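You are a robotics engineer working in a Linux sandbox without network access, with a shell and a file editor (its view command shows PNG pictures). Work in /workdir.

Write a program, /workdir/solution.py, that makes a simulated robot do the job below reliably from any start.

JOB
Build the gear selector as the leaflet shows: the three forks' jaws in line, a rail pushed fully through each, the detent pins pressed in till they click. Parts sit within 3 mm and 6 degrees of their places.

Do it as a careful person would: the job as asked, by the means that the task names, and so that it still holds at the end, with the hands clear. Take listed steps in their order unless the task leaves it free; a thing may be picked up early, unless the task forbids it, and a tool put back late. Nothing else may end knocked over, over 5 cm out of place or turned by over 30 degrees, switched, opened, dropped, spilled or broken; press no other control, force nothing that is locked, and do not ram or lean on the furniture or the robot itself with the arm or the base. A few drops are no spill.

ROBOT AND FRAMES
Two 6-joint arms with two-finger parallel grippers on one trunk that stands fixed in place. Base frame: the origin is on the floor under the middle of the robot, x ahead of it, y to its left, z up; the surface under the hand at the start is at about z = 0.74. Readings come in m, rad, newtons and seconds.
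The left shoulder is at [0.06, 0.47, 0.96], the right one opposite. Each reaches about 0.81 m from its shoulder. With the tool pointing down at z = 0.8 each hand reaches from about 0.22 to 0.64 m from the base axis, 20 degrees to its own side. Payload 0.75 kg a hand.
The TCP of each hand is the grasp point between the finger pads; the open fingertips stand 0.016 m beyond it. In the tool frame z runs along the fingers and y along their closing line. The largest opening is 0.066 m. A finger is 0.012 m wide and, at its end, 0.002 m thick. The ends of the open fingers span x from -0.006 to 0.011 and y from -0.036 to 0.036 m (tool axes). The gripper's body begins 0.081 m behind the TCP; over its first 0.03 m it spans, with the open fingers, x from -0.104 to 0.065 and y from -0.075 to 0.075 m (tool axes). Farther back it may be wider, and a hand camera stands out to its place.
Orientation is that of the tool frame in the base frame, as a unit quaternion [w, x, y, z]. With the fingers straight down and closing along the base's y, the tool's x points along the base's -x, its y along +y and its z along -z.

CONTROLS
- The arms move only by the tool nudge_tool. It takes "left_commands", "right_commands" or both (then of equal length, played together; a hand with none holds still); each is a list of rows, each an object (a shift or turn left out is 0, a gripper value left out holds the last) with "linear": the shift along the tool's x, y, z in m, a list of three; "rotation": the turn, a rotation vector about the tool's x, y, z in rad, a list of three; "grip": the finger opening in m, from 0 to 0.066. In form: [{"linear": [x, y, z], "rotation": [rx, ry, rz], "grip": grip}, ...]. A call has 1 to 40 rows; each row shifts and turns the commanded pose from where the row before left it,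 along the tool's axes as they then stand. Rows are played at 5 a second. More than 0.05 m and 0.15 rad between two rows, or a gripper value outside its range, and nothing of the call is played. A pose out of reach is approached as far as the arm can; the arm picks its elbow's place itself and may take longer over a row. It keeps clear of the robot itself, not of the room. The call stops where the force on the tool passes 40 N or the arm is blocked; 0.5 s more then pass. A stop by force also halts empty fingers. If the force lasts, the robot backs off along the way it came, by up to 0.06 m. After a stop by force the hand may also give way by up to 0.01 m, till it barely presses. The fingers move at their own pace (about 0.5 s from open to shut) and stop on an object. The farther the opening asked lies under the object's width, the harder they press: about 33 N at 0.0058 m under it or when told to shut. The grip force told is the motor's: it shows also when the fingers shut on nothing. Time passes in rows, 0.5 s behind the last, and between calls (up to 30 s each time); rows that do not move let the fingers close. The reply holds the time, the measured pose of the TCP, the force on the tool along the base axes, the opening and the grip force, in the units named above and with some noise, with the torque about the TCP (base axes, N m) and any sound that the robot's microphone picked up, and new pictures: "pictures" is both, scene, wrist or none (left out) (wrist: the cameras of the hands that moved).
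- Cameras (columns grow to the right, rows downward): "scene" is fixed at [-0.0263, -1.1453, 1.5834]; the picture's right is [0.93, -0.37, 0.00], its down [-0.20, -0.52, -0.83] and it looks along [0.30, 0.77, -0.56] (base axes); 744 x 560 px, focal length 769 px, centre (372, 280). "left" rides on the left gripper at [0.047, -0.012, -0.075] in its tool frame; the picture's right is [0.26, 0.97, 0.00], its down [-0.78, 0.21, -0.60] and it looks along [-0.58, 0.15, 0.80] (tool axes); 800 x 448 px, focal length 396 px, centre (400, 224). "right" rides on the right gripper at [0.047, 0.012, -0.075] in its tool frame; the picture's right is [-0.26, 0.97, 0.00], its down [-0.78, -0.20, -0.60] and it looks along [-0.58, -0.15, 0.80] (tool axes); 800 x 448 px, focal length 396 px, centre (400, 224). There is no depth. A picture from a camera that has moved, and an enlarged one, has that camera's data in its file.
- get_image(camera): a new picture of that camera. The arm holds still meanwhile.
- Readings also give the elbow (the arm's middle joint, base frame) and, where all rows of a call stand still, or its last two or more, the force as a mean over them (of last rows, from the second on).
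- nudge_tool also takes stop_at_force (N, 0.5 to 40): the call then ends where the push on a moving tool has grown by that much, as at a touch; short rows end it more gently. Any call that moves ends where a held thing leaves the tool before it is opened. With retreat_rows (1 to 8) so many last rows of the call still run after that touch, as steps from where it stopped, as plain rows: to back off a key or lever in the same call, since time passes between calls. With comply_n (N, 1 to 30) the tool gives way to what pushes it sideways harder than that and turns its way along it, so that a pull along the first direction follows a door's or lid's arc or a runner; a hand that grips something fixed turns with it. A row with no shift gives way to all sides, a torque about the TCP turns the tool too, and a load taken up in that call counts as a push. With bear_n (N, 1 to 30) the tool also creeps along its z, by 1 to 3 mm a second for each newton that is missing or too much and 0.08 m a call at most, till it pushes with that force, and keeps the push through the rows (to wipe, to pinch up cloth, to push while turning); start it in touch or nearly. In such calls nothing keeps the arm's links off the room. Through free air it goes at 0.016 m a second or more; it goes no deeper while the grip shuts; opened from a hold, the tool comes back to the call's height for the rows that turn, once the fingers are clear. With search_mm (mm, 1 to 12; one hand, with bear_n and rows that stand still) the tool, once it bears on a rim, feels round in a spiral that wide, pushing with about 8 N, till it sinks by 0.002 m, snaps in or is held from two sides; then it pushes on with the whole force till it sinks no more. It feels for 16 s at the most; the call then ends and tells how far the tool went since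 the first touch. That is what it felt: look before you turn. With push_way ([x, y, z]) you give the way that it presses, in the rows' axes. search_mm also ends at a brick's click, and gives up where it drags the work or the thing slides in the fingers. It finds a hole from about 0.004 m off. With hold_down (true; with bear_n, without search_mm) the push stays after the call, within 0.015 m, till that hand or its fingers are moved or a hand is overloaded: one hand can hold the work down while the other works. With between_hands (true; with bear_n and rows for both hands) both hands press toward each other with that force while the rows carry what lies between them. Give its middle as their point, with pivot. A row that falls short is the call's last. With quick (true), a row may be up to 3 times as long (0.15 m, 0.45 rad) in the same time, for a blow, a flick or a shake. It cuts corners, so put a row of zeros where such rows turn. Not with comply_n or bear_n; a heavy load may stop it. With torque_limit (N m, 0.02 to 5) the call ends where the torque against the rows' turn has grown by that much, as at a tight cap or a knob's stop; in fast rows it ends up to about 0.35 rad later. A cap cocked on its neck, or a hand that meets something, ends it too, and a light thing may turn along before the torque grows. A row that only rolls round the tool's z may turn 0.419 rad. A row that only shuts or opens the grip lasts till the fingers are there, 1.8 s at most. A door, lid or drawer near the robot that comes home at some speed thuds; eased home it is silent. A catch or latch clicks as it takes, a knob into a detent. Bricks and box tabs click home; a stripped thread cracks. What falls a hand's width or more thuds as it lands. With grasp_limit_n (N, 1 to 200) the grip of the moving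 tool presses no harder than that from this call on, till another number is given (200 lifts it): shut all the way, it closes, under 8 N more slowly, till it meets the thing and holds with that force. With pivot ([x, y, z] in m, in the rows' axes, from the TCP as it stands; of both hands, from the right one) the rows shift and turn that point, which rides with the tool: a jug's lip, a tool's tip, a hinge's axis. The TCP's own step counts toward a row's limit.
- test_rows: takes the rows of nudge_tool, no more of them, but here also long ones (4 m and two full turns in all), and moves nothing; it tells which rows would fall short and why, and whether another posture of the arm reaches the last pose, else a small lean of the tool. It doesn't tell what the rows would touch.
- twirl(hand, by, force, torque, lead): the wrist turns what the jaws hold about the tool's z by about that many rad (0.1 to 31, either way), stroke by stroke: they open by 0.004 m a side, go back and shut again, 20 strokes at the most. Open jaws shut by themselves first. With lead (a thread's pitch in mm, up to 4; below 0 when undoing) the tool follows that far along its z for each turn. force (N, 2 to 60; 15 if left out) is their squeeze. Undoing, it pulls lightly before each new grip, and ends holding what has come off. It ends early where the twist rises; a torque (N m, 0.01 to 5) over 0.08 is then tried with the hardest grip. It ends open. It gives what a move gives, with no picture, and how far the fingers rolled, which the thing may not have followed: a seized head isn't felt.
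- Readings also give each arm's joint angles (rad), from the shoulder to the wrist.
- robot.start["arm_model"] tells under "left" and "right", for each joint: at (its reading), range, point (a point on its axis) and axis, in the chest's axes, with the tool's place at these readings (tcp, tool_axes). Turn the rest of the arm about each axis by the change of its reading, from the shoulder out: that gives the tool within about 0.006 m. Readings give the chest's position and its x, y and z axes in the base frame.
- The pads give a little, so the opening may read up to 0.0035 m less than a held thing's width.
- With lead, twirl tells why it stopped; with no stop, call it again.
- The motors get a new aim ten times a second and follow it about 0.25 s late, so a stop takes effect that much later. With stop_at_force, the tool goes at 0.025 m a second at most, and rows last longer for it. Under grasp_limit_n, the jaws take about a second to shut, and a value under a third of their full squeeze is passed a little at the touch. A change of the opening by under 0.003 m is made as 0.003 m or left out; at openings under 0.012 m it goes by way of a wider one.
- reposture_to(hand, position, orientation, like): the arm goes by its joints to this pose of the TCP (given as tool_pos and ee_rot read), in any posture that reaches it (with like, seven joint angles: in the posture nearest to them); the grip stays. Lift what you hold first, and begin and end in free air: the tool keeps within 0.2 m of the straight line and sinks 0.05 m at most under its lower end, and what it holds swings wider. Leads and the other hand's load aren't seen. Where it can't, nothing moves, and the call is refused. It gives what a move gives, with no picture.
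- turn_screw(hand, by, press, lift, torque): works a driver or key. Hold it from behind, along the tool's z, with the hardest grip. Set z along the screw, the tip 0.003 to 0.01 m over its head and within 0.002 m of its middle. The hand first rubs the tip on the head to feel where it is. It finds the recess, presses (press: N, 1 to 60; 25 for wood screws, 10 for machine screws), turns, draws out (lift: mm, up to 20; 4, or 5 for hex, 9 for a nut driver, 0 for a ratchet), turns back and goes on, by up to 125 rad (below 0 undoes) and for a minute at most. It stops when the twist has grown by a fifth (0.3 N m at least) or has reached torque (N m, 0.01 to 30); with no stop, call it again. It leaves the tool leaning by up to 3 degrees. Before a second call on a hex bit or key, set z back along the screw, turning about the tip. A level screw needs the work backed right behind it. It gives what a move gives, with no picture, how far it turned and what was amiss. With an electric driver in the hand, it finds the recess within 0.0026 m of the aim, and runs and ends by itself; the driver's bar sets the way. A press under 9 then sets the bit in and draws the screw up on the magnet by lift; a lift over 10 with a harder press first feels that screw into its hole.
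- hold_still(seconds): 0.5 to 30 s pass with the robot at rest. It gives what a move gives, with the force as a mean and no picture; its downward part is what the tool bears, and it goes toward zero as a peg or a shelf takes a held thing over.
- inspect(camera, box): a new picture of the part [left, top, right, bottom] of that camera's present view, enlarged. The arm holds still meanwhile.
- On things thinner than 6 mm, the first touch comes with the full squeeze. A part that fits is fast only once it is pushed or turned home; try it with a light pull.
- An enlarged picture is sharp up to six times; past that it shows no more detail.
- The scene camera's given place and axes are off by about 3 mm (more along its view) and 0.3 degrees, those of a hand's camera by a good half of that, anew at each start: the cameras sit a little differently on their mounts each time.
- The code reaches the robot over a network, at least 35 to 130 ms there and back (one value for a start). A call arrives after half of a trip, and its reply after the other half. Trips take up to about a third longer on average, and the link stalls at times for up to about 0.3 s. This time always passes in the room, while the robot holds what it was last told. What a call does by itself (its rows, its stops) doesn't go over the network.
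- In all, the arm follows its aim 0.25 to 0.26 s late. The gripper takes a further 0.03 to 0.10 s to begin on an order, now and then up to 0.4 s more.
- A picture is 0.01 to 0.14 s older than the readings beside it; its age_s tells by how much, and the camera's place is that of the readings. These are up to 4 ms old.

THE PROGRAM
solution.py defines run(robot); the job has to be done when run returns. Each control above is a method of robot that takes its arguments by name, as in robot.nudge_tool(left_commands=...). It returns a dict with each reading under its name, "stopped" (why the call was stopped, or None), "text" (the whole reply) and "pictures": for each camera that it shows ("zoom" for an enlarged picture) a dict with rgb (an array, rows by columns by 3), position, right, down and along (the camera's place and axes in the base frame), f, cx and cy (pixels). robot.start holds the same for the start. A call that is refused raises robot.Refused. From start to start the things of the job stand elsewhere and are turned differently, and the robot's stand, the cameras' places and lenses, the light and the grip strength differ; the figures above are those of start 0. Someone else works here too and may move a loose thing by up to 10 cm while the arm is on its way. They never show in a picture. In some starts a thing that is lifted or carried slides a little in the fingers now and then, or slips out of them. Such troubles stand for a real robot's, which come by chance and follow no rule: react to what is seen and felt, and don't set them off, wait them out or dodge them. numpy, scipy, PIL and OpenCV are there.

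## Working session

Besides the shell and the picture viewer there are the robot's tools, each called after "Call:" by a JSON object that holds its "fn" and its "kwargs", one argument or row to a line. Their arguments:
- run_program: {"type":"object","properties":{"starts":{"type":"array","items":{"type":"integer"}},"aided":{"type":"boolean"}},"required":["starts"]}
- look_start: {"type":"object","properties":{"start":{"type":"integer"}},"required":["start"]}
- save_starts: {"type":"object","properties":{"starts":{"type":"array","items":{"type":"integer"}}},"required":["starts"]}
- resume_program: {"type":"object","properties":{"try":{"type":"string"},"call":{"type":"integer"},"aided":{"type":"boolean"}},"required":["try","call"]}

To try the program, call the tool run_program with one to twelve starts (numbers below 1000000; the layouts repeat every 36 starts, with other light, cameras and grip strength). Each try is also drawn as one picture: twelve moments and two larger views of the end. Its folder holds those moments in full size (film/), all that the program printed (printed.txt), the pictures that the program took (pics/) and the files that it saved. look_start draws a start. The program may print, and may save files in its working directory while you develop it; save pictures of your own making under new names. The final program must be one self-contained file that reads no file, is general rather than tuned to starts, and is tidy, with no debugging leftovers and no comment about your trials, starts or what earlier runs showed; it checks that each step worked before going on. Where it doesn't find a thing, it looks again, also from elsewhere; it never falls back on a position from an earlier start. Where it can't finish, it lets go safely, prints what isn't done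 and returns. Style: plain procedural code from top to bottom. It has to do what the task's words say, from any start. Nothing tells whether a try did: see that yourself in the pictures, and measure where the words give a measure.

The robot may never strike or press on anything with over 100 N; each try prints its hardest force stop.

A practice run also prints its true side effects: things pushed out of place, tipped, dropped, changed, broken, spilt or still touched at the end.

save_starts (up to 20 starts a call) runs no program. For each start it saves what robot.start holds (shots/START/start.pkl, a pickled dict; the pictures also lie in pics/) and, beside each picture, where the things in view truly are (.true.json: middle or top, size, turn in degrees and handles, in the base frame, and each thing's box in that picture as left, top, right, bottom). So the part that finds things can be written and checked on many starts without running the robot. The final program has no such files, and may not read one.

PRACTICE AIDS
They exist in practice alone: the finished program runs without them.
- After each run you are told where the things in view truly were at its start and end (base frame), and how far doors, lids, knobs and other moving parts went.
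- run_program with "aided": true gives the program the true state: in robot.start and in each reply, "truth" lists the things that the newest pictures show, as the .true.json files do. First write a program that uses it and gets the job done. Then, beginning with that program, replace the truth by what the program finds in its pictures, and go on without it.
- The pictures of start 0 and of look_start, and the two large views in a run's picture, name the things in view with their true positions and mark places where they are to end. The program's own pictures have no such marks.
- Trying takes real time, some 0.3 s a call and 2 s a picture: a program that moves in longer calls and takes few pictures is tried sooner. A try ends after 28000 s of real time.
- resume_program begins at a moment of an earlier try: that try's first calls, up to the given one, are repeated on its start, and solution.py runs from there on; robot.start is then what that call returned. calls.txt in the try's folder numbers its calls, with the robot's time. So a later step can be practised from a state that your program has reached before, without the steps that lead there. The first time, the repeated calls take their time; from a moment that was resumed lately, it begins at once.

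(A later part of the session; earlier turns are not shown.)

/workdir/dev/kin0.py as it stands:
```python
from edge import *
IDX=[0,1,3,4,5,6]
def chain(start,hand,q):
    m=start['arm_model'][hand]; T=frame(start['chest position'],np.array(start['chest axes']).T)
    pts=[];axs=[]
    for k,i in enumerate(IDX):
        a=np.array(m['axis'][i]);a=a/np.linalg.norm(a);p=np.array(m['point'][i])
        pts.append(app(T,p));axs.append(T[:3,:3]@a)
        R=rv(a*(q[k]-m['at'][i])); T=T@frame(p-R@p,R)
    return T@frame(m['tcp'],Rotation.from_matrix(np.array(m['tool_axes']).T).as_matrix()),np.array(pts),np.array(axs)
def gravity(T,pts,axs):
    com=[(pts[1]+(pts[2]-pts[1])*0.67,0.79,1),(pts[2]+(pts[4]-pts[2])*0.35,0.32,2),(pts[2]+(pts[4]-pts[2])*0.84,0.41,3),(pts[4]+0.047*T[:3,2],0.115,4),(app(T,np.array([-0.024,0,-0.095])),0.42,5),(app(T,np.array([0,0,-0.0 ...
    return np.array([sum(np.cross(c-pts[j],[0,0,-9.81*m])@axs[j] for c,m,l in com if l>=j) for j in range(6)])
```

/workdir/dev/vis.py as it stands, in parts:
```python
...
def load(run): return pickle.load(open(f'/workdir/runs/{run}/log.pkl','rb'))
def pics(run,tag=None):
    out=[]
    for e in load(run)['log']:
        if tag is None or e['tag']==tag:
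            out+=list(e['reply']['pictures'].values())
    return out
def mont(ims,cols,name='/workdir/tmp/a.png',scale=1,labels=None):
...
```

View /workdir/tmp/a.png

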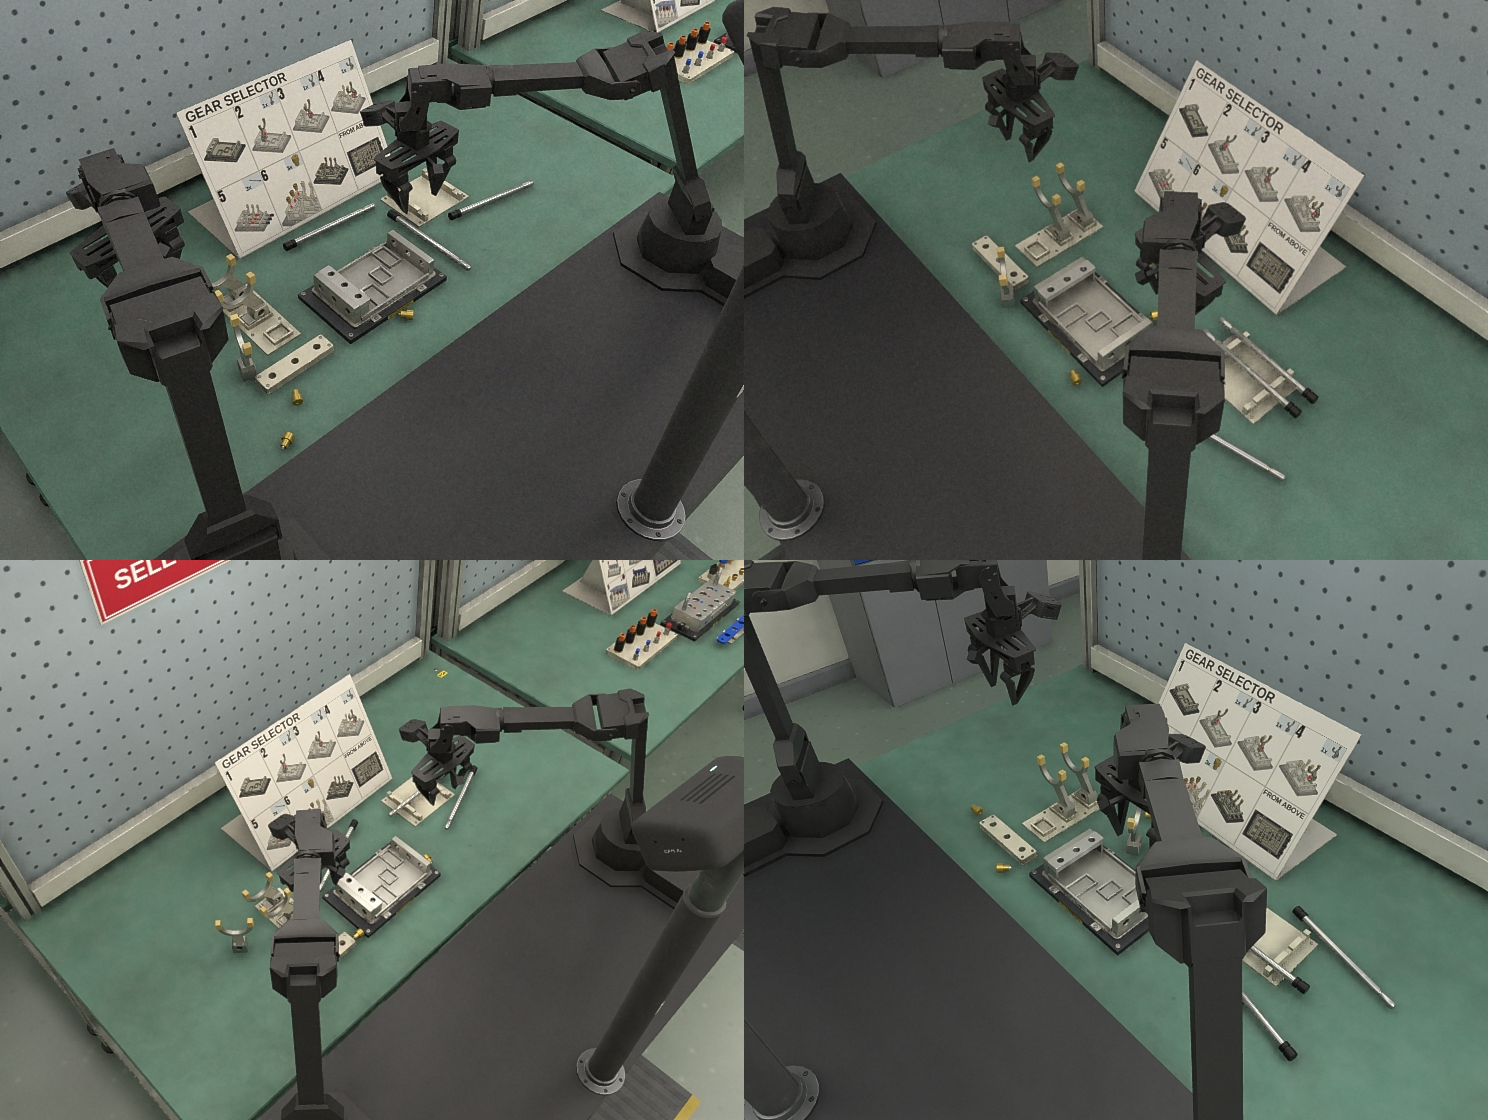

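```bash
cd /workdir; ls; ls dev tmp runs; wc -l dev/*.py; cat dev/kin.py; cat dev/edge.py
```

```text
dev
pics
runs
shots
solution.py
start0
tmp
dev:
__pycache__
ba0.py
ba1.py
edge.py
hmodel.py
kin.py
kin0.py
lib0.py
t1.py
t2.py
t3.py
t4.py
t5.py
t6.py
t7.py
t8.py
vis.py

runs:
002_start1
004_start1
005_start1
006_start1
006_start10
006_start13
006_start14
006_start2
006_start22
006_start4
006_start8
007_start4
007_start6
008_start4
008_start7

tmp:
G.pkl
a.png
b.png
ba1.pkl
lst.py
m0.png
m1.png
m2.png
m3.png
mont.py
t2.pkl
t3.pkl
   30 dev/ba0.py
   60 dev/ba1.py
   46 dev/edge.py
  119 dev/hmodel.py
   17 dev/kin.py
   13 dev/kin0.py
   43 dev/lib0.py
   11 dev/t1.py
   11 dev/t2.py
   20 dev/t3.py
   32 dev/t4.py
   23 dev/t5.py
   24 dev/t6.py
   22 dev/t7.py
   30 dev/t8.py
   28 dev/vis.py
  529 total
from edge import *
from kin0 import gravity,IDX
L1,L2,L3,BEND=0.30594,0.3,0.2,0.19740
def Ry(a): c,s=np.cos(a),np.sin(a); return np.array([[c,0,s],[0,1,0],[-s,0,c]])
def Rz(a): c,s=np.cos(a),np.sin(a); return np.array([[c,-s,0],[s,c,0],[0,0,1]])
SG={'left':np.array([-1,1,1,-1,1,-1]),'right':np.ones(6)}
SH={'left':np.array([.06,.47,.96]),'right':np.array([.06,-.47,.96])}
def fk(h,a):
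    R0=Rz(a[0]); e=SH[h]+L1*(R0@Ry(a[1]+BEND))[:,2]; R2=R0@Ry(a[1]+a[2]); w=e+L2*R2[:,2]; R3=R2@Rz(a[3]); R=R3@Ry(a[4])@Rz(a[5])
    return frame(w+L3*R[:,2],R),np.array([SH[h],SH[h],e,w,w,w]),np.array([[0,0,1],R0[:,1],R0[:,1],R2[:,2],R3[:,1],R[:,2]])
def ik(h,T,near):
    w=T[:3,3]-L3*T[:3,2]-SH[h]; d=np.linalg.norm(w); a0=np.arctan2(w[1],w[0])
    g=np.arccos(np.clip((d*d-L1*L1-L2*L2)/(2*L1*L2),-1,1)); up=np.arctan2(np.hypot(w[0],w[1]),w[2])-np.arctan2(L2*np.sin(g),L1+L2*np.cos(g))
    M=(Rz(a0)@Ry(up+g)).T@T[:3,:3]; out=[]
    for s in(1,-1):
        out.append(np.array([a0,up-BEND,g+BEND,np.arctan2(s*M[1,2],s*M[0,2]),s*np.arccos(M[2,2]),np.arctan2(s*M[2,1],-s*M[2,0])]))
    return min(out,key=lambda a:abs(a-near).sum())
import numpy as np, cv2
from scipy.spatial.transform import Rotation
def rv(v): return Rotation.from_rotvec(v).as_matrix()
def logR(R): return Rotation.from_matrix(R).as_rotvec()
def frame(p=(0,0,0),R=np.eye(3)):
    T=np.eye(4); T[:3,:3]=R; T[:3,3]=p; return T
def app(T,X): return X@T[:3,:3].T+T[:3,3]
inv=np.linalg.inv
def campose(p): return frame(p['position'],Rotation.from_matrix(np.c_[p['right'],p['down'],p['along']]).as_matrix())
def mkview(p,T=None):
    rgb=p['rgb'].astype(np.float32)
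    L=rgb.mean(2)
    img=np.dstack([L,1.5*(rgb[...,0]-rgb[...,1]),1.0*(rgb[...,2]-0.5*(rgb[...,0]+rgb[...,1]))])
    return dict(T=campose(p) if T is None else T,f=p['f'],c=np.array([p['cx'],p['cy']]),rgb=p['rgb'],img=cv2.GaussianBlur(img,(0,0),0.6),blocked=np.zeros(L.shape,bool))
def project(v,X):
    C=(X-v['T'][:3,3])@v['T'][:3,:3]
    return v['c']+v['f']*C[...,:2]/np.maximum(C[...,2:],1e-3),C[...,2]
def line(a,b,step=3.0,trim=0.0,face=(0,0,0),bright=(0,0,0)):
    a=np.array(a,float);b=np.array(b,float);L=np.linalg.norm(b-a);t=(b-a)/L
    n=max(1,int(round((L-2*trim)/step)))
    return a,t,L,n
def hidden(X,eye,boxes):
    """boxes: (n,2,3) axis-aligned in the same frame"""
    d=eye-X; d=np.where(abs(d)<1e-9,1e-9,d)
    a=(boxes[None,:,0]-X[:,None])/d[:,None]; b=(boxes[None,:,1]-X[:,None])/d[:,None]
    t0=np.minimum(a,b).max(2); t1=np.maximum(a,b).min(2)
    return ((t0<t1)&(t1>0)&(t0<1)).any(1)
def measure(v,u,n,pol,reach,sig):
    """strongest edge near each sample along its normal"""
    st=max(0.5,reach/16)
    s=np.arange(-reach-2*st,reach+2.01*st,st,dtype=np.float32)
    t=n[:,::-1]*[1,-1]
    prof=0
    for a in(-1.2,0,1.2):
        q=(u[:,None]+s[None,:,None]*n[:,None]+a*max(1,st)*t[:,None]-0.5).astype(np.float32)
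        prof=prof+cv2.remap(v['img'],q[...,0],q[...,1],cv2.INTER_LINEAR,borderMode=cv2.BORDER_REPLICATE)/3
    d=prof[:,2:]-prof[:,:-2]; s=s[1:-1]
    g=np.linalg.norm(d,axis=2)
    g=np.where(pol[:,None]*d[...,0]<-0.5*g,0,g)
    peak=(g[:,1:-1]>=g[:,:-2])&(g[:,1:-1]>g[:,2:])
    c=g[:,1:-1]/(prof[:,2:-2,0]+40)/min(1,2*st)
    q=c**2/(c**2+0.05**2)*np.sqrt(np.minimum(c,0.3)/0.3)
    k=np.argmax(peak*q*np.exp(-0.5*(s[1:-1]/sig)**2),1); i=np.arange(len(u))
    g0,g1,g2=g[i,k],g[i,k+1],g[i,k+2]
    off=s[k+1]+st*np.clip(0.5*(g0-g2)/np.minimum(g0-2*g1+g2,-1e-6),-1,1)
    return off,q[i,k]*peak[i,k]
```

```bash
cd /workdir; cat dev/hmodel.py; cat dev/lib0.py; cat dev/vis.py; cat solution.py
```

```text
from edge import *
PAR=dict(px=75.7,py=121.7,pz=11.7,fx=64,fy=101.7,fz=19.9,wx=57.85,ro=-101.85,ri=-87.85,li=82.2,lo=96,wz=54.4,lz=59.6,bt=59.8,bx=58,fy0=-107.6,so=60.6,by=58,bz=49,sz=29.7,by1=82.5,si=57.5,hz=40,hr=7.7,ty=70,tr=6.1,tz=58.8,sp=38,sx=68,sy=114,sr=4.3,szz=14.1,
 cx=70,cy1=55,cy2=-60,cz=18.4,cr=3.2,kz=27.8,kz2=26.5,mx=19.3,mx2=16.4,my=-20,mh=15.3,mh2=12.4,ny=22,nx=4.7,nx2=7.6,qy=-62,
 ax0=1,ax1=169,ay0=174,ay1=248,az=4,apx=25,apy=207,apw=17,aph=20,apz=14,apy2=240,asy0=181,asy1=241,asz=6,asr=2.5,
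 bx0=-68,bx1=-32,by0=153,by2=297,bzz=16,bhx=-50,bhy=225,bhd=48,bhr=6.5,
 rx0=68,rx1=192,ry0=-345,ry1=-205,rz=4)
def build(P,step=3.0):
    g=lambda k:P[k]
    E=[];B=[]
    def seg(a,b,name,trim=2,face=(0,0,0),bright=(0,0,0),n=None):
        a=np.array(a,float);b=np.array(b,float);L=np.linalg.norm(b-a);t=(b-a)/L
        key=(name,len(E)); n=NS.setdefault(key,max(1,int((L-2*trim)/step)))
        for s in trim+(np.arange(n)+.5)/n*(L-2*trim): E.append((a+t*s,t,face,bright,name))
    def rect(x0,x1,y0,y1,z,name,trim=2,sg=0):
        seg((x0,y0,z),(x1,y0,z),name,trim,bright=(0,-sg,0));seg((x0,y1,z),(x1,y1,z),name,trim,bright=(0,sg,0));seg((x0,y0,z),(x0,y1,z),name,trim,bright=(-sg,0,0));seg((x1,y0,z),(x1,y1,z),name,trim,bright=(sg,0,0))
    def box(x0,x1,y0,y1,z0,z1,name,trim=2,sg=0,bottom=True,vert=True):
        rect(x0,x1,y0,y1,z1,name+'_t',trim,0)
        if bottom: rect(x0,x1,y0,y1,z0,name+'_b',trim,sg)
        if vert and NS.setdefault((name,'v'),z1-z0>8):
            for x in(x0,x1):
                for y in(y0,y1): seg((x,y,z0),(x,y,z1),name+'_v',trim)
        B.append([[x0+.3,y0+.3,z0-1],[x1-.3,y1-.3,z1-.3]])
    def circ(c,ax,r,name,sg=0,n=12):
        ax=np.array(ax,float);e1=np.array([1.,0,0]);e2=np.cross(ax,e1)
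        for a in np.arange(n)/n*2*np.pi:
            o=np.cos(a)*e1+np.sin(a)*e2
            E.append((np.array(c)+r*o,np.cross(ax,o),ax,sg*o,name))
    box(-g('px'),g('px'),-g('py'),g('py'),0,g('pz'),'plate',2,1)
    box(-g('fx'),g('fx'),g('fy0') if 'fy0' in P else -g('fy'),g('fy'),g('pz'),g('fz'),'flange',6,-1)
    box(-g('wx'),g('wx'),g('ro'),g('ri'),g('fz'),g('wz'),'rwall',4)
    box(-g('wx'),g('wx'),g('li'),g('lo'),g('fz'),g('lz'),'lwall',4)
    box(-g('bx'),g('bx'),g('by'),g('by1'),g('bz'),g('bt'),'bridge',4)
    for s in(-1,1):
        a,b=sorted((s*g('si'),s*g('so') if 'so' in P else s*g('wx')))
        box(a,b,g('ri'),g('li'),g('fz'),g('sz'),'side',4,vert=False)
        for y in(-1,1): circ((s*g('sx'),y*g('sy'),g('szz')),(0,0,1),g('sr'),'screw',-1,8)
        for y in(g('cy1'),g('cy2')): circ((s*g('cx'),y,g('cz')),(0,0,1),g('cr'),'clamp',0,8)
    for x in(-g('sp'),0,g('sp')):
        circ((x,g('ty'),g('tz')),(0,0,1),g('tr'),'top',1,16)
        circ((x,g('ro'),g('hz')),(0,-1,0),g('hr'),'holeRo',0,16);circ((x,g('ri'),g('hz')),(0,1,0),g('hr'),'holeRi',0,16);circ((x,g('lo'),g('hz')),(0,1,0),g('hr'),'holeL',0,16)
    for x0,x1,a0,a1,y in((-g('mx'),g('mx'),-g('mx2'),g('mx2'),g('my')),(-g('sp')-g('mx'),-g('nx'),-g('sp')-g('mx2'),-g('nx2'),g('ny')),(g('nx'),g('sp')+g('mx'),g('nx2'),g('sp')+g('mx2'),g('qy'))):
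        h=g('mh');h2=g('mh2');w=2;z=g('kz')
        rect(x0,x1,y-h,y+h,g('kz'),'pocket_o'); rect(a0,a1,y-h2,y+h2,g('kz2'),'pocket_i',1.5)
        rect(x0,x1,y-h,y+h,g('fz'),'pocket_b')
        for bb in([[x0,y-h,0],[x0+w,y+h,z]],[[x1-w,y-h,0],[x1,y+h,z]],[[x0,y-h,0],[x1,y-h+w,z]],[[x0,y+h-w,0],[x1,y+h,z]]): B.append(np.array(bb)+[[.3],[-.3]])
    if 'ax0' in P: extra(P,box,rect,circ,seg,B)
    return dict(X=np.array([e[0] for e in E])/1e3,t=np.array([e[1] for e in E]),face=np.array([e[2] for e in E],float),bright=np.array([e[3] for e in E],float),name=np.array([e[4] for e in E]),boxes=np.array(B,float)/1e3)
NS={}
def extra(P,box,rect,circ,seg,B):
    g=P.get
    box(g('ax0'),g('ax1'),g('ay0'),g('ay1'),0,g('az'),'frack',2,bottom=False)
    x,y,w,h=g('apx'),g('apy'),g('apw'),g('aph')
    box(x-w,x+w,y-h,y+h,g('az'),g('apz'),'fpock',2,vert=False)
    for k in(60,120): box(x+k-w,x+k+w,y-h,g('apy2'),g('az'),g('apz'),'fpock2',2,vert=False)
    for k in(30,90):
        for yy in(g('asy0'),g('asy1')): circ((x+k,yy,g('asz')),(0,0,1),g('asr'),'fscrew',0,6)
    box(g('bx0'),g('bx1'),g('by0'),g('by2'),0,g('bzz'),'prack',3)
    for k in(-1,0,1): circ((g('bhx'),g('bhy')+k*g('bhd'),g('bzz')),(0,0,1),g('bhr'),'phole',1,16)
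    box(g('rx0'),g('rx1'),g('ry0'),g('ry1'),0,g('rz'),'rrack',2,bottom=False)

def visible(m,v):
    eye=v['T'][:3,3]
    u,z=project(v,m['X']); u2,_=project(v,m['X']+1e-4*m['t']); t=u2-u; L=np.linalg.norm(t,axis=1); t/=L[:,None]+1e-12
    n=t[:,::-1]*[1,-1]
    h,w=v['blocked'].shape
    ray=eye-m['X']; ray/=np.linalg.norm(ray,axis=1)[:,None]
    ok=(z>0.03)&(u[:,0]>4)&(u[:,0]<w-4)&(u[:,1]>4)&(u[:,1]<h-4)&(((ray*m['face']).sum(1)>0.25)|~m['face'].any(1))&(L*z/v['f']>2e-5)
    ok[ok]&=~v['blocked'][u[ok,1].astype(int),u[ok,0].astype(int)]
    ok[ok]&=~hidden(m['X'][ok]+0.0015*m['face'][ok],eye,m['boxes'])
    pol=np.sign(((project(v,m['X']+1e-4*m['bright'])[0]-u)*n).sum(1).round(6))
    return np.flatnonzero(ok),u[ok],n[ok],pol[ok]
def draw(m,v,col=(255,0,0),sc=1):
    im=cv2.resize(v['rgb'],None,fx=sc,fy=sc,interpolation=cv2.INTER_CUBIC); i,u,n,pol=visible(m,v)
    for p in u: cv2.circle(im,tuple(int(a) for a in np.round((p*sc-.5)*8)),8,col,-1,cv2.LINE_AA,3)
    return im
def camfit(m,v,sched=((8,5),(6,3),(4,2),(3,1.5),(2,1),(2,1)),prior=(0.01,0.02)):
    T0=v['T'].copy()
    for reach,sig in sched:
        i,u,n,pol=visible(m,v)
        if len(i)<10: return 0
        off,q=measure(v,u,n,pol,reach,sig); tgt=(u*n).sum(1)+off; X=m['X'][i]
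        for it in range(4):
            R=v['T'][:3,:3]; C=(X-v['T'][:3,3])@R; u=v['c']+v['f']*C[:,:2]/C[:,2:]
            r=tgt-(u*n).sum(1)
            gC=v['f']/C[:,2:]*np.c_[n,-(n*C[:,:2]).sum(1)/C[:,2]]
            J=np.c_[-gC,np.cross(gC,C)]
            w=q/(1+(r/(0.6*sig))**2)/1.0
            e=np.r_[R.T@(T0[:3,3]-v['T'][:3,3]),logR(R.T@T0[:3,:3])]; Pi=np.diag(np.repeat(1/np.array(prior)**2,3))
            Hs=J.T@(J*w[:,None])
            dx=np.linalg.solve(Hs+Pi,J.T@(w*r)+Pi@e)
            v['T']=v['T']@frame(dx[:3],rv(dx[3:]))
    v['H']=Hs; v['n']=len(i)
    return np.mean(q*np.exp(-0.5*(r/max(1,sig))**2))
def orient(v,sig):
    im=cv2.GaussianBlur(v['img'],(0,0),0.7); gx=cv2.Sobel(im,-1,1,0)/8; gy=cv2.Sobel(im,-1,0,1)/8
    a=(gx*gx-gy*gy).sum(2); b=2*(gx*gy).sum(2); mag=np.hypot(a,b)+1e-6; c=mag/(im[...,0]+40)**2
    s=c/(c+0.03**2)/mag*~v['blocked']
    return cv2.GaussianBlur(np.dstack([a*s,b*s]),(0,0),sig)
def coarse(m,v,reach=60,rolls=np.radians([-4,-2,0,2,4]),dz=(0,)):
    O=np.pad(orient(v,1.5),((reach,reach),(reach,reach),(0,0))); best=(-1,None); T0=v['T']; A=O[...,0].copy(); Bb=O[...,1].copy()
    for d in dz:
      for ro in rolls:
        v['T']=T0@frame((0,0,d),rv([0,0,ro])); i,u,n,pol=visible(m,dict(v,blocked=v['blocked']&False))
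        S=np.zeros((2*reach+1,2*reach+1),np.float32)
        for (x,y),(a,b) in zip(u.astype(int),n):
            S+=(a*a-b*b)*A[y:y+2*reach+1,x:x+2*reach+1]+2*a*b*Bb[y:y+2*reach+1,x:x+2*reach+1]
        k=np.unravel_index(S.argmax(),S.shape)
        if S[k]>best[0]:
            c0=u.mean(0); r0=np.r_[(c0-v['c'])/v['f'],1]; r1=np.r_[(c0+np.array(k[::-1])-reach-v['c'])/v['f'],1]
            r0/=np.linalg.norm(r0); r1/=np.linalg.norm(r1)
            best=(S[k],v['T']@frame(R=rv(np.cross(r1,r0))))
    if best[1] is not None: v['T']=best[1]
    else: v['T']=T0
    return best[0]

def fingermask(hand):
    M=np.zeros((448,800),np.uint8)
    for poly in([(0,92),(277,83),(277,145),(105,448),(0,448)],[(527,148),(502,195),(537,448),(800,448),(800,285)]): cv2.fillPoly(M,[np.array(poly)],1)
    return (M if hand=='left' else M[:,::-1]).astype(bool)
import numpy as np, pickle
from scipy.spatial.transform import Rotation as Rot
def quatR(q): return Rot.from_quat([q[1],q[2],q[3],q[0]]).as_matrix()
def rv(v): return Rot.from_rotvec(v).as_matrix()
def logR(R): return Rot.from_matrix(R).as_rotvec()
DOWN=np.diag([-1.,1,-1])
def toolR(yaw,pitch=0,roll=0):
    # pitch>0: fingers point towards tool -x (outwards)
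    return rv([0,0,np.radians(yaw)])@DOWN@rv([0,-np.radians(pitch),0])@rv([np.radians(roll),0,0])
class Dev:
    def __init__(s,robot):
        s.r=robot; s.last=robot.start; s.log=[]
        s.cmd={h:(np.array(robot.start[h+'_tool_pos']),quatR(robot.start[h+'_ee_rot'])) for h in('left','right')}
    def rows(s,h,p,R,grip=None,step=0.04,astep=0.12):
        p0,R0=s.cmd[h]; p=np.array(p,float); w=logR(R0.T@R)
        n=int(max(1,np.ceil(np.linalg.norm(p-p0)/step),np.ceil(np.linalg.norm(w)/astep)))
        out=[];Rc=R0
        for i in range(n):
            row={'linear':list(Rc.T@(p-p0)/n),'rotation':list(w/n)}
            if grip is not None: row['grip']=grip
            out.append(row); Rc=Rc@rv(w/n)
        s.cmd[h]=(p,R)
        return out
    def go(s,h,p,R,grip=None,tag='',hold=1,step=0.04,**k):
        rows=s.rows(h,p,R,grip,step)+[{}]*hold
        while len(rows)>40:
            s.r.nudge_tool(**{h+'_commands':rows[:40]}); rows=rows[40:]
        r=s.r.nudge_tool(**{h+'_commands':rows},**k); s.last=r
        s.log.append(dict(tag=tag,hand=h,cmd=s.cmd[h],reply=r))
        if r['stopped']: print('STOP',tag,r['stopped'])
        return r
    def zoom(s,cam,box,tag=''):
        r=s.r.inspect(camera=cam,box=[int(b) for b in box]); s.log.append(dict(tag=tag,hand=cam,reply=r,state={k:v for k,v in s.last.items() if k!='pictures'})); return r
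    def image(s,cam,tag=''):
        r=s.r.get_image(camera=cam); s.log.append(dict(tag=tag,hand=cam,reply=r,state={k:v for k,v in s.last.items() if k!='pictures'})); return r
    def save(s): pickle.dump(dict(start=s.r.start,log=s.log),open('log.pkl','wb'))
def proj(p,X):
    X=np.asarray(X,float)-p['position']; z=X@p['along']
    return np.stack([p['cx']+p['f']*(X@p['right'])/z,p['cy']+p['f']*(X@p['down'])/z],-1)
def boxof(p,c,half):
    P=np.array([[a,b,d] for a in(-1,1) for b in(-1,1) for d in(-1,1)])*half+c
    u=proj(p,P); h,w=p['rgb'].shape[:2]
    return [max(0,u[:,0].min()),max(0,u[:,1].min()),min(w,u[:,0].max()),min(h,u[:,1].max())]
import pickle, numpy as np, cv2
from PIL import Image, ImageDraw
def load(run): return pickle.load(open(f'/workdir/runs/{run}/log.pkl','rb'))
def pics(run,tag=None):
    out=[]
    for e in load(run)['log']:
        if tag is None or e['tag']==tag:
            out+=list(e['reply']['pictures'].values())
    return out
def mont(ims,cols,name='/workdir/tmp/a.png',scale=1,labels=None):
    ims=[np.asarray(i) for i in ims]
    ims=[np.dstack([i]*3) if i.ndim==2 else i for i in ims]
    if scale!=1: ims=[cv2.resize(i,None,fx=scale,fy=scale,interpolation=cv2.INTER_AREA if scale<1 else cv2.INTER_CUBIC) for i in ims]
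    h=max(i.shape[0] for i in ims); w=max(i.shape[1] for i in ims)
    M=Image.new('RGB',(w*cols,h*((len(ims)+cols-1)//cols)))
    for k,i in enumerate(ims):
        M.paste(Image.fromarray(i.astype(np.uint8)),(w*(k%cols),h*(k//cols)))
        if labels: ImageDraw.Draw(M).text((w*(k%cols)+3,h*(k//cols)+3),str(labels[k]),fill=(255,40,40),font_size=16)
    M.save(name)
def ortho(v,T,x0,x1,y0,y1,k=5,step=10):
    from edge import project,app
    xs,ys=np.meshgrid(np.arange(x0,x1,1/k),np.arange(y1,y0,-1/k)); u,_=project(v,app(T,np.dstack([xs,ys,0*xs])/1e3))
    im=cv2.remap(v['rgb'],(u[...,0]-.5).astype('f'),(u[...,1]-.5).astype('f'),cv2.INTER_CUBIC)
    for x in range(x0,x1,step):
        for y in range(y1,y0,-step): cv2.circle(im,((x-x0)*k,(y1-y)*k),1,(255,0,0),-1)
    for x in range(x0,x1,2*step): cv2.putText(im,str(x),((x-x0)*k,12),0,.4,(255,255,0))
    for y in range(y1,y0,-2*step): cv2.putText(im,str(y),(0,(y1-y)*k),0,.4,(255,255,0))
    return im
import sys; sys.path.insert(0,'/workdir/dev')
from lib0 import *
from kin import *
def run(robot):
    d=Dev(robot); rng=np.random.default_rng(2)
    def quat(R): x=Rot.from_matrix(R).as_quat(); return [x[3],*x[:3]]
    def rep(h,a):
        T=fk(h,a)[0]; q=list(a*SG[h]); q.insert(2,0.)
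        r=robot.reposture_to(hand=h,position=list(T[:3,3]),orientation=quat(T[:3,:3]),like=q); d.cmd[h]=(T[:3,3],T[:3,:3])
        d.log.append(dict(tag='rep',hand=h,cmd=d.cmd[h],reply=r,a=a)); print('rep',r['t'],r['stopped'])
    for h,s in(('left',-1),('right',1)):
        a0=np.array([0.15*s,0.2,1.4,0,1.4,0]); rep(h,a0); a=a0
        for el in(0.7,0.6,0.5,0.4,0.3,0.22):
            T=fk(h,np.array([0.15*s,0.6,el,0,1.4,0]))[0]; old=d.cmd[h]; rows=d.rows(h,T[:3,3],T[:3,:3]); d.cmd[h]=old
            print(el,robot.test_rows(**{h+'_commands':rows})['text'][:150])
        for i in range(16):
            while 1:
                b=np.array([0.15*s,0.3,1.3,0,1.1,0])+rng.uniform(-1,1,6)*[.3,.45,.55,.7,.6,.8]; T=fk(h,b)[0]
                if T[2,3]>0.9 and T[0,3]<0.6: break
            for k,amp in enumerate((None,0,0.03,0.015,0.008)):
                if amp is not None: b=a+rng.uniform(-1,1,6)*amp
                if amp is None and i%4==3: rep(h,b); a=b; continue
                n=int(np.ceil(abs(b-a).max()/0.06))+1; rows=[]
                for j in range(n):
                    T=fk(h,a+(b-a)*(j+1)/n)[0]; rows+=d.rows(h,T[:3,3],T[:3,:3],step=0.05,astep=0.15)
                r=robot.nudge_tool(**{h+'_commands':rows+[{}]}); a=b
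                d.log.append(dict(tag=str(amp),hand=h,cmd=d.cmd[h],reply=r,a=a))
        rep(h,a0)
    d.save()
```

View /workdir/start0/pics/000_scene.png

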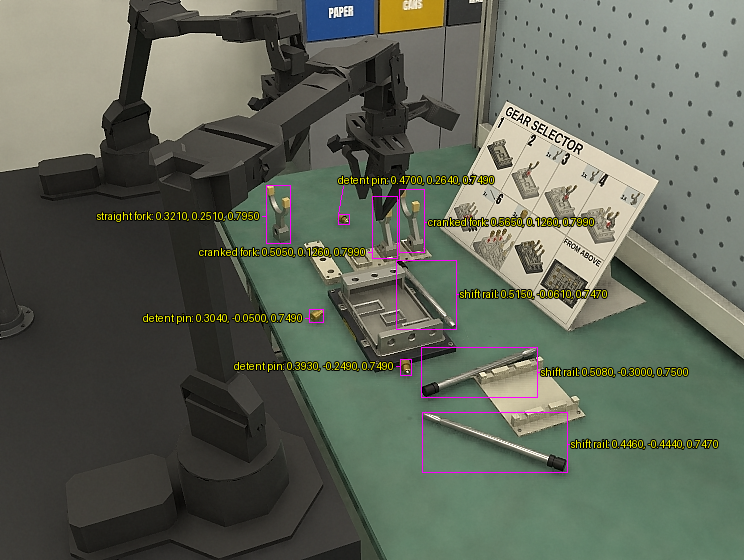

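```bash
cd /workdir; cat shots/0/pics/000_scene.true.json | python3 -c "
import json,sys
d=json.load(sys.stdin)
for t in (d if isinstance(d,list) else d['things']): print(t)
" | cut -c1-300; python3 - <<'E'
import sys; sys.path.insert(0,'dev')
from vis import *
for r in ['006_start1','006_start4','007_start4']:
    print(r,[ (e['tag'],list(e['reply']['pictures'])) for e in load(r)['log']])
E
cat dev/kin0.py; cat dev/t5.py | head -40; cat dev/t8.py
```

```text
{'name': 'cranked fork', 'centre': [0.505, 0.126, 0.799], 'size': [0.024, 0.093, 0.11], 'yaw': 0.0, 'tilt': 0, 'foot_top_z': [0.744, 0.854], 'box': [372, 196, 397, 258]}
{'name': 'straight fork', 'centre': [0.321, 0.251, 0.795], 'size': [0.024, 0.078, 0.11], 'yaw': -167.0, 'tilt': 0, 'foot_top_z': [0.74, 0.85], 'box': [266, 185, 290, 243]}
{'name': 'cranked fork', 'centre': [0.565, 0.126, 0.799], 'size': [0.024, 0.093, 0.11], 'yaw': 0.0, 'tilt': 0, 'foot_top_z': [0.744, 0.854], 'box': [399, 189, 424, 252]}
{'name': 'shift rail', 'centre': [0.515, -0.061, 0.747], 'size': [0.225, 0.018, 0.018], 'yaw': 93.0, 'tilt': 1, 'foot_top_z': [0.737, 0.758], 'box': [396, 260, 456, 329]}
{'name': 'shift rail', 'centre': [0.446, -0.444, 0.747], 'size': [0.225, 0.018, 0.018], 'yaw': -50.0, 'tilt': 135, 'foot_top_z': [0.733, 0.762], 'box': [422, 412, 567, 472]}
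{'name': 'shift rail', 'centre': [0.508, -0.3, 0.75], 'size': [0.225, 0.018, 0.018], 'yaw': -173.0, 'tilt': 0, 'foot_top_z': [0.741, 0.759], 'box': [421, 347, 537, 397]}
{'name': 'detent pin', 'centre': [0.304, -0.05, 0.749], 'size': [0.018, 0.018, 0.028], 'yaw': 27.0, 'tilt': 90, 'foot_top_z': [0.74, 0.758], 'box': [309, 309, 323, 322]}
{'name': 'detent pin', 'centre': [0.47, 0.264, 0.749], 'size': [0.018, 0.018, 0.028], 'yaw': -72.0, 'tilt': 90, 'foot_top_z': [0.74, 0.758], 'box': [338, 214, 349, 224]}
{'name': 'detent pin', 'centre': [0.393, -0.249, 0.749], 'size': [0.018, 0.018, 0.028], 'yaw': -13.0, 'tilt': 90, 'foot_top_z': [0.738, 0.759], 'box': [400, 359, 411, 375]}
006_start1 [('', []), ('', []), ('scene', ['scene']), ('housing', ['zoom']), ('housingL', ['zoom']), ('housingR', ['zoom']), ('forks', ['zoom']), ('straight', ['zoom']), ('pin', ['zoom']), ('pin', ['zoom']), ('pin', ['zoom'])]
006_start4 [('', []), ('', []), ('scene', ['scene']), ('housing', ['zoom']), ('housingL', ['zoom']), ('housingR', ['zoom']), ('forks', ['zoom']), ('straight', ['zoom']), ('pin', ['zoom']), ('pin', ['zoom']), ('pin', ['zoom'])]
007_start4 [('', []), ('grip', ['left']), ('grip', ['left']), ('grip', ['left']), ('grip', ['left']), ('cal', ['left']), ('cal', ['left']), ('cal', ['left']), ('cal', ['left']), ('cal', ['left']), ('cal', ['left']), ('cal', ['left']), ('cal', ['left']), ('cal', ['left']), ('cal', ['left']), ('cal', ['left']), ('cal', ['left']), ('cal', ['left']), ('cal', ['left']), ('cal', ['left']), ('cal', ['left']), ('cal', ['left']), ('cal', ['left']), ('', []), ('', []), ('grip', ['right']), ('grip', ['right']), ('grip', ['right']), ('grip', ['right']), ('cal', ['right']), ('cal', ['right']), ('cal', ['right']), ('cal', ['right']), ('cal', ['right']), ('cal', ['right']),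 ('cal', ['right']), ('cal', ['right']), ('cal', ['right']), ('cal', ['right']), ('cal', ['right']), ('cal', ['right']), ('cal', ['right']), ('cal', ['right']), ('cal', ['right']), ('cal', ['right']), ('cal', ['right']), ('cal', ['right']), ('cal', ['right']), ('', [])]
from edge import *
IDX=[0,1,3,4,5,6]
def chain(start,hand,q):
    m=start['arm_model'][hand]; T=frame(start['chest position'],np.array(start['chest axes']).T)
    pts=[];axs=[]
    for k,i in enumerate(IDX):
        a=np.array(m['axis'][i]);a=a/np.linalg.norm(a);p=np.array(m['point'][i])
        pts.append(app(T,p));axs.append(T[:3,:3]@a)
        R=rv(a*(q[k]-m['at'][i])); T=T@frame(p-R@p,R)
    return T@frame(m['tcp'],Rotation.from_matrix(np.array(m['tool_axes']).T).as_matrix()),np.array(pts),np.array(axs)
def gravity(T,pts,axs):
    com=[(pts[1]+(pts[2]-pts[1])*0.67,0.79,1),(pts[2]+(pts[4]-pts[2])*0.35,0.32,2),(pts[2]+(pts[4]-pts[2])*0.84,0.41,3),(pts[4]+0.047*T[:3,2],0.115,4),(app(T,np.array([-0.024,0,-0.095])),0.42,5),(app(T,np.array([0,0,-0.045])),0.17,5)]
    return np.array([sum(np.cross(c-pts[j],[0,0,-9.81*m])@axs[j] for c,m,l in com if l>=j) for j in range(6)])
from vis import *
from kin import *
from lib0 import quatR
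np.set_printoptions(linewidth=200,suppress=True,precision=1)
print(np.round([pickle.load(open(f'/workdir/shots/{s}/start.pkl','rb'))['chest position'] for s in range(36)],4).std(0)*1e3)
for s in (4,6):
  D=load(f'007_start{s}')
  for h in('left','right'):
    prev=None; X=[]
    for e in D['log']:
        if e['hand']!=h: continue
        r=e['reply']; a=np.array(r[h+'_joint angles'])[IDX]*SG[h]; T,pts,axs=fk(h,a)
        Tr=frame(r[h+'_tool_pos'],quatR(r[h+'_ee_rot'])); ar=ik(h,Tr,a); ac=ik(h,frame(*e['cmd']),a)
        J=np.r_[np.cross(axs,T[:3,3]-pts).T,axs.T]; tau=J.T@np.r_[r.get(h+'_mean force',r[h+'_ft_force']),r[h+'_torque']]
        if prev is not None and e['tag']=='cal':
            X.append((ar-ac,np.sign(ac-prev),gravity(T,pts,axs),tau))
            if s==4 and h=='left': print((ar-a)*1e3,'r-c',(ar-ac)*1e3,np.sign(ac-prev),np.round(tau*10))
        prev=ac
    X=np.array(X)
    for j in range(6):
        A=np.c_[X[:,1,j],X[:,2,j],np.ones(len(X))]; c=np.linalg.lstsq(A,X[:,0,j],rcond=None)[0]
        A2=np.c_[X[:,3,j],np.ones(len(X))]; c2=np.linalg.lstsq(A2,X[:,0,j],rcond=None)[0]
        print(s,h,j,'db,sag,const',c*1e3,'res',round((A@c-X[:,0,j]).std()*1e3,1),' compliance',c2*1e3,'res',round((A2@c2-X[:,0,j]).std()*1e3,1))
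from vis import *
import kin, json
from kin import *
from lib0 import quatR
from scipy.optimize import least_squares
np.set_printoptions(linewidth=200,suppress=True,precision=4)
E=[(run,e) for run in('008_start4','008_start7') for e in load(run)['log']]
def f(p):
    kin.L1,kin.L2,kin.L3,kin.BEND=p[:4]; kin.SH={'left':np.array([p[4],p[5],p[6]]),'right':np.array([p[4],-p[5],p[6]])}; r=[]
    for run,e in E:
        h=e['hand'];x=e['reply']; a=np.array(x[h+'_joint angles'])[IDX]*SG[h]; T,pts,_=fk(h,a)
        r+=list(T[:3,3]-x[h+'_tool_pos'])+list(pts[2]-x[h+'_elbow'])
    return np.array(r)
o=least_squares(f,[.306,.3,.2,.1974,.06,.47,.96]); print(o.x,o.fun.std()); f(o.x)
for run in('008_start4','008_start7'):
  for h in('left','right'):
    X=[]
    for rr,e in E:
        if rr!=run or e['hand']!=h or e['tag']=='rep': continue
        r=e['reply']; a=np.array(r[h+'_joint angles'])[IDX]*SG[h]; T,pts,axs=fk(h,a)
        J=np.r_[np.cross(axs,T[:3,3]-pts).T,axs.T]; ar=ik(h,frame(r[h+'_tool_pos'],quatR(r[h+'_ee_rot'])),a)
        X.append((e['a']-ar,J.T@np.r_[r[h+'_ft_force'],r[h+'_torque']],gravity(T,pts,axs)))
    X=np.array(X); out=[]
    for j in range(6):
        A=np.c_[X[:,0,j],X[:,2,j],np.ones(len(X))]; c=np.linalg.lstsq(A,X[:,1,j],rcond=None)[0]; out.append(f'k={c[0]:.0f} g={c[1]:.2f} c={c[2]:.2f} res={np.std(A@c-X[:,1,j]):.2f}/{X[:,1,j].std():.2f}')
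    print(run,h,' | '.join(out))
for s in(5,12,21):
    for t in json.load(open(f'/workdir/shots/{s}/pics/000_scene.true.json'))['things']+json.load(open(f'/workdir/shots/{s}/pics/000_left.true.json'))['things']+json.load(open(f'/workdir/shots/{s}/pics/000_right.true.json'))['things']:
        if t['name']=='leaflet': print(s,t)
mont([pickle.load(open(f'/workdir/shots/{s}/start.pkl','rb'))['pictures']['scene']['rgb'] for s in(5,20,26,34)],2)
```

```bash
cd /workdir; python3 - <<'E'
import sys; sys.path.insert(0,'dev')
from vis import *
ims=[]
for r,tag in [('006_start1','forks'),('006_start1','straight'),('006_start4','forks'),('006_start4','straight'),('006_start2','straight'),('006_start8','forks')]:
    ims.append(pics(r,tag)[0]['rgb'])
mont(ims,3,scale=0.8)
E
```

```text
(no output)
```

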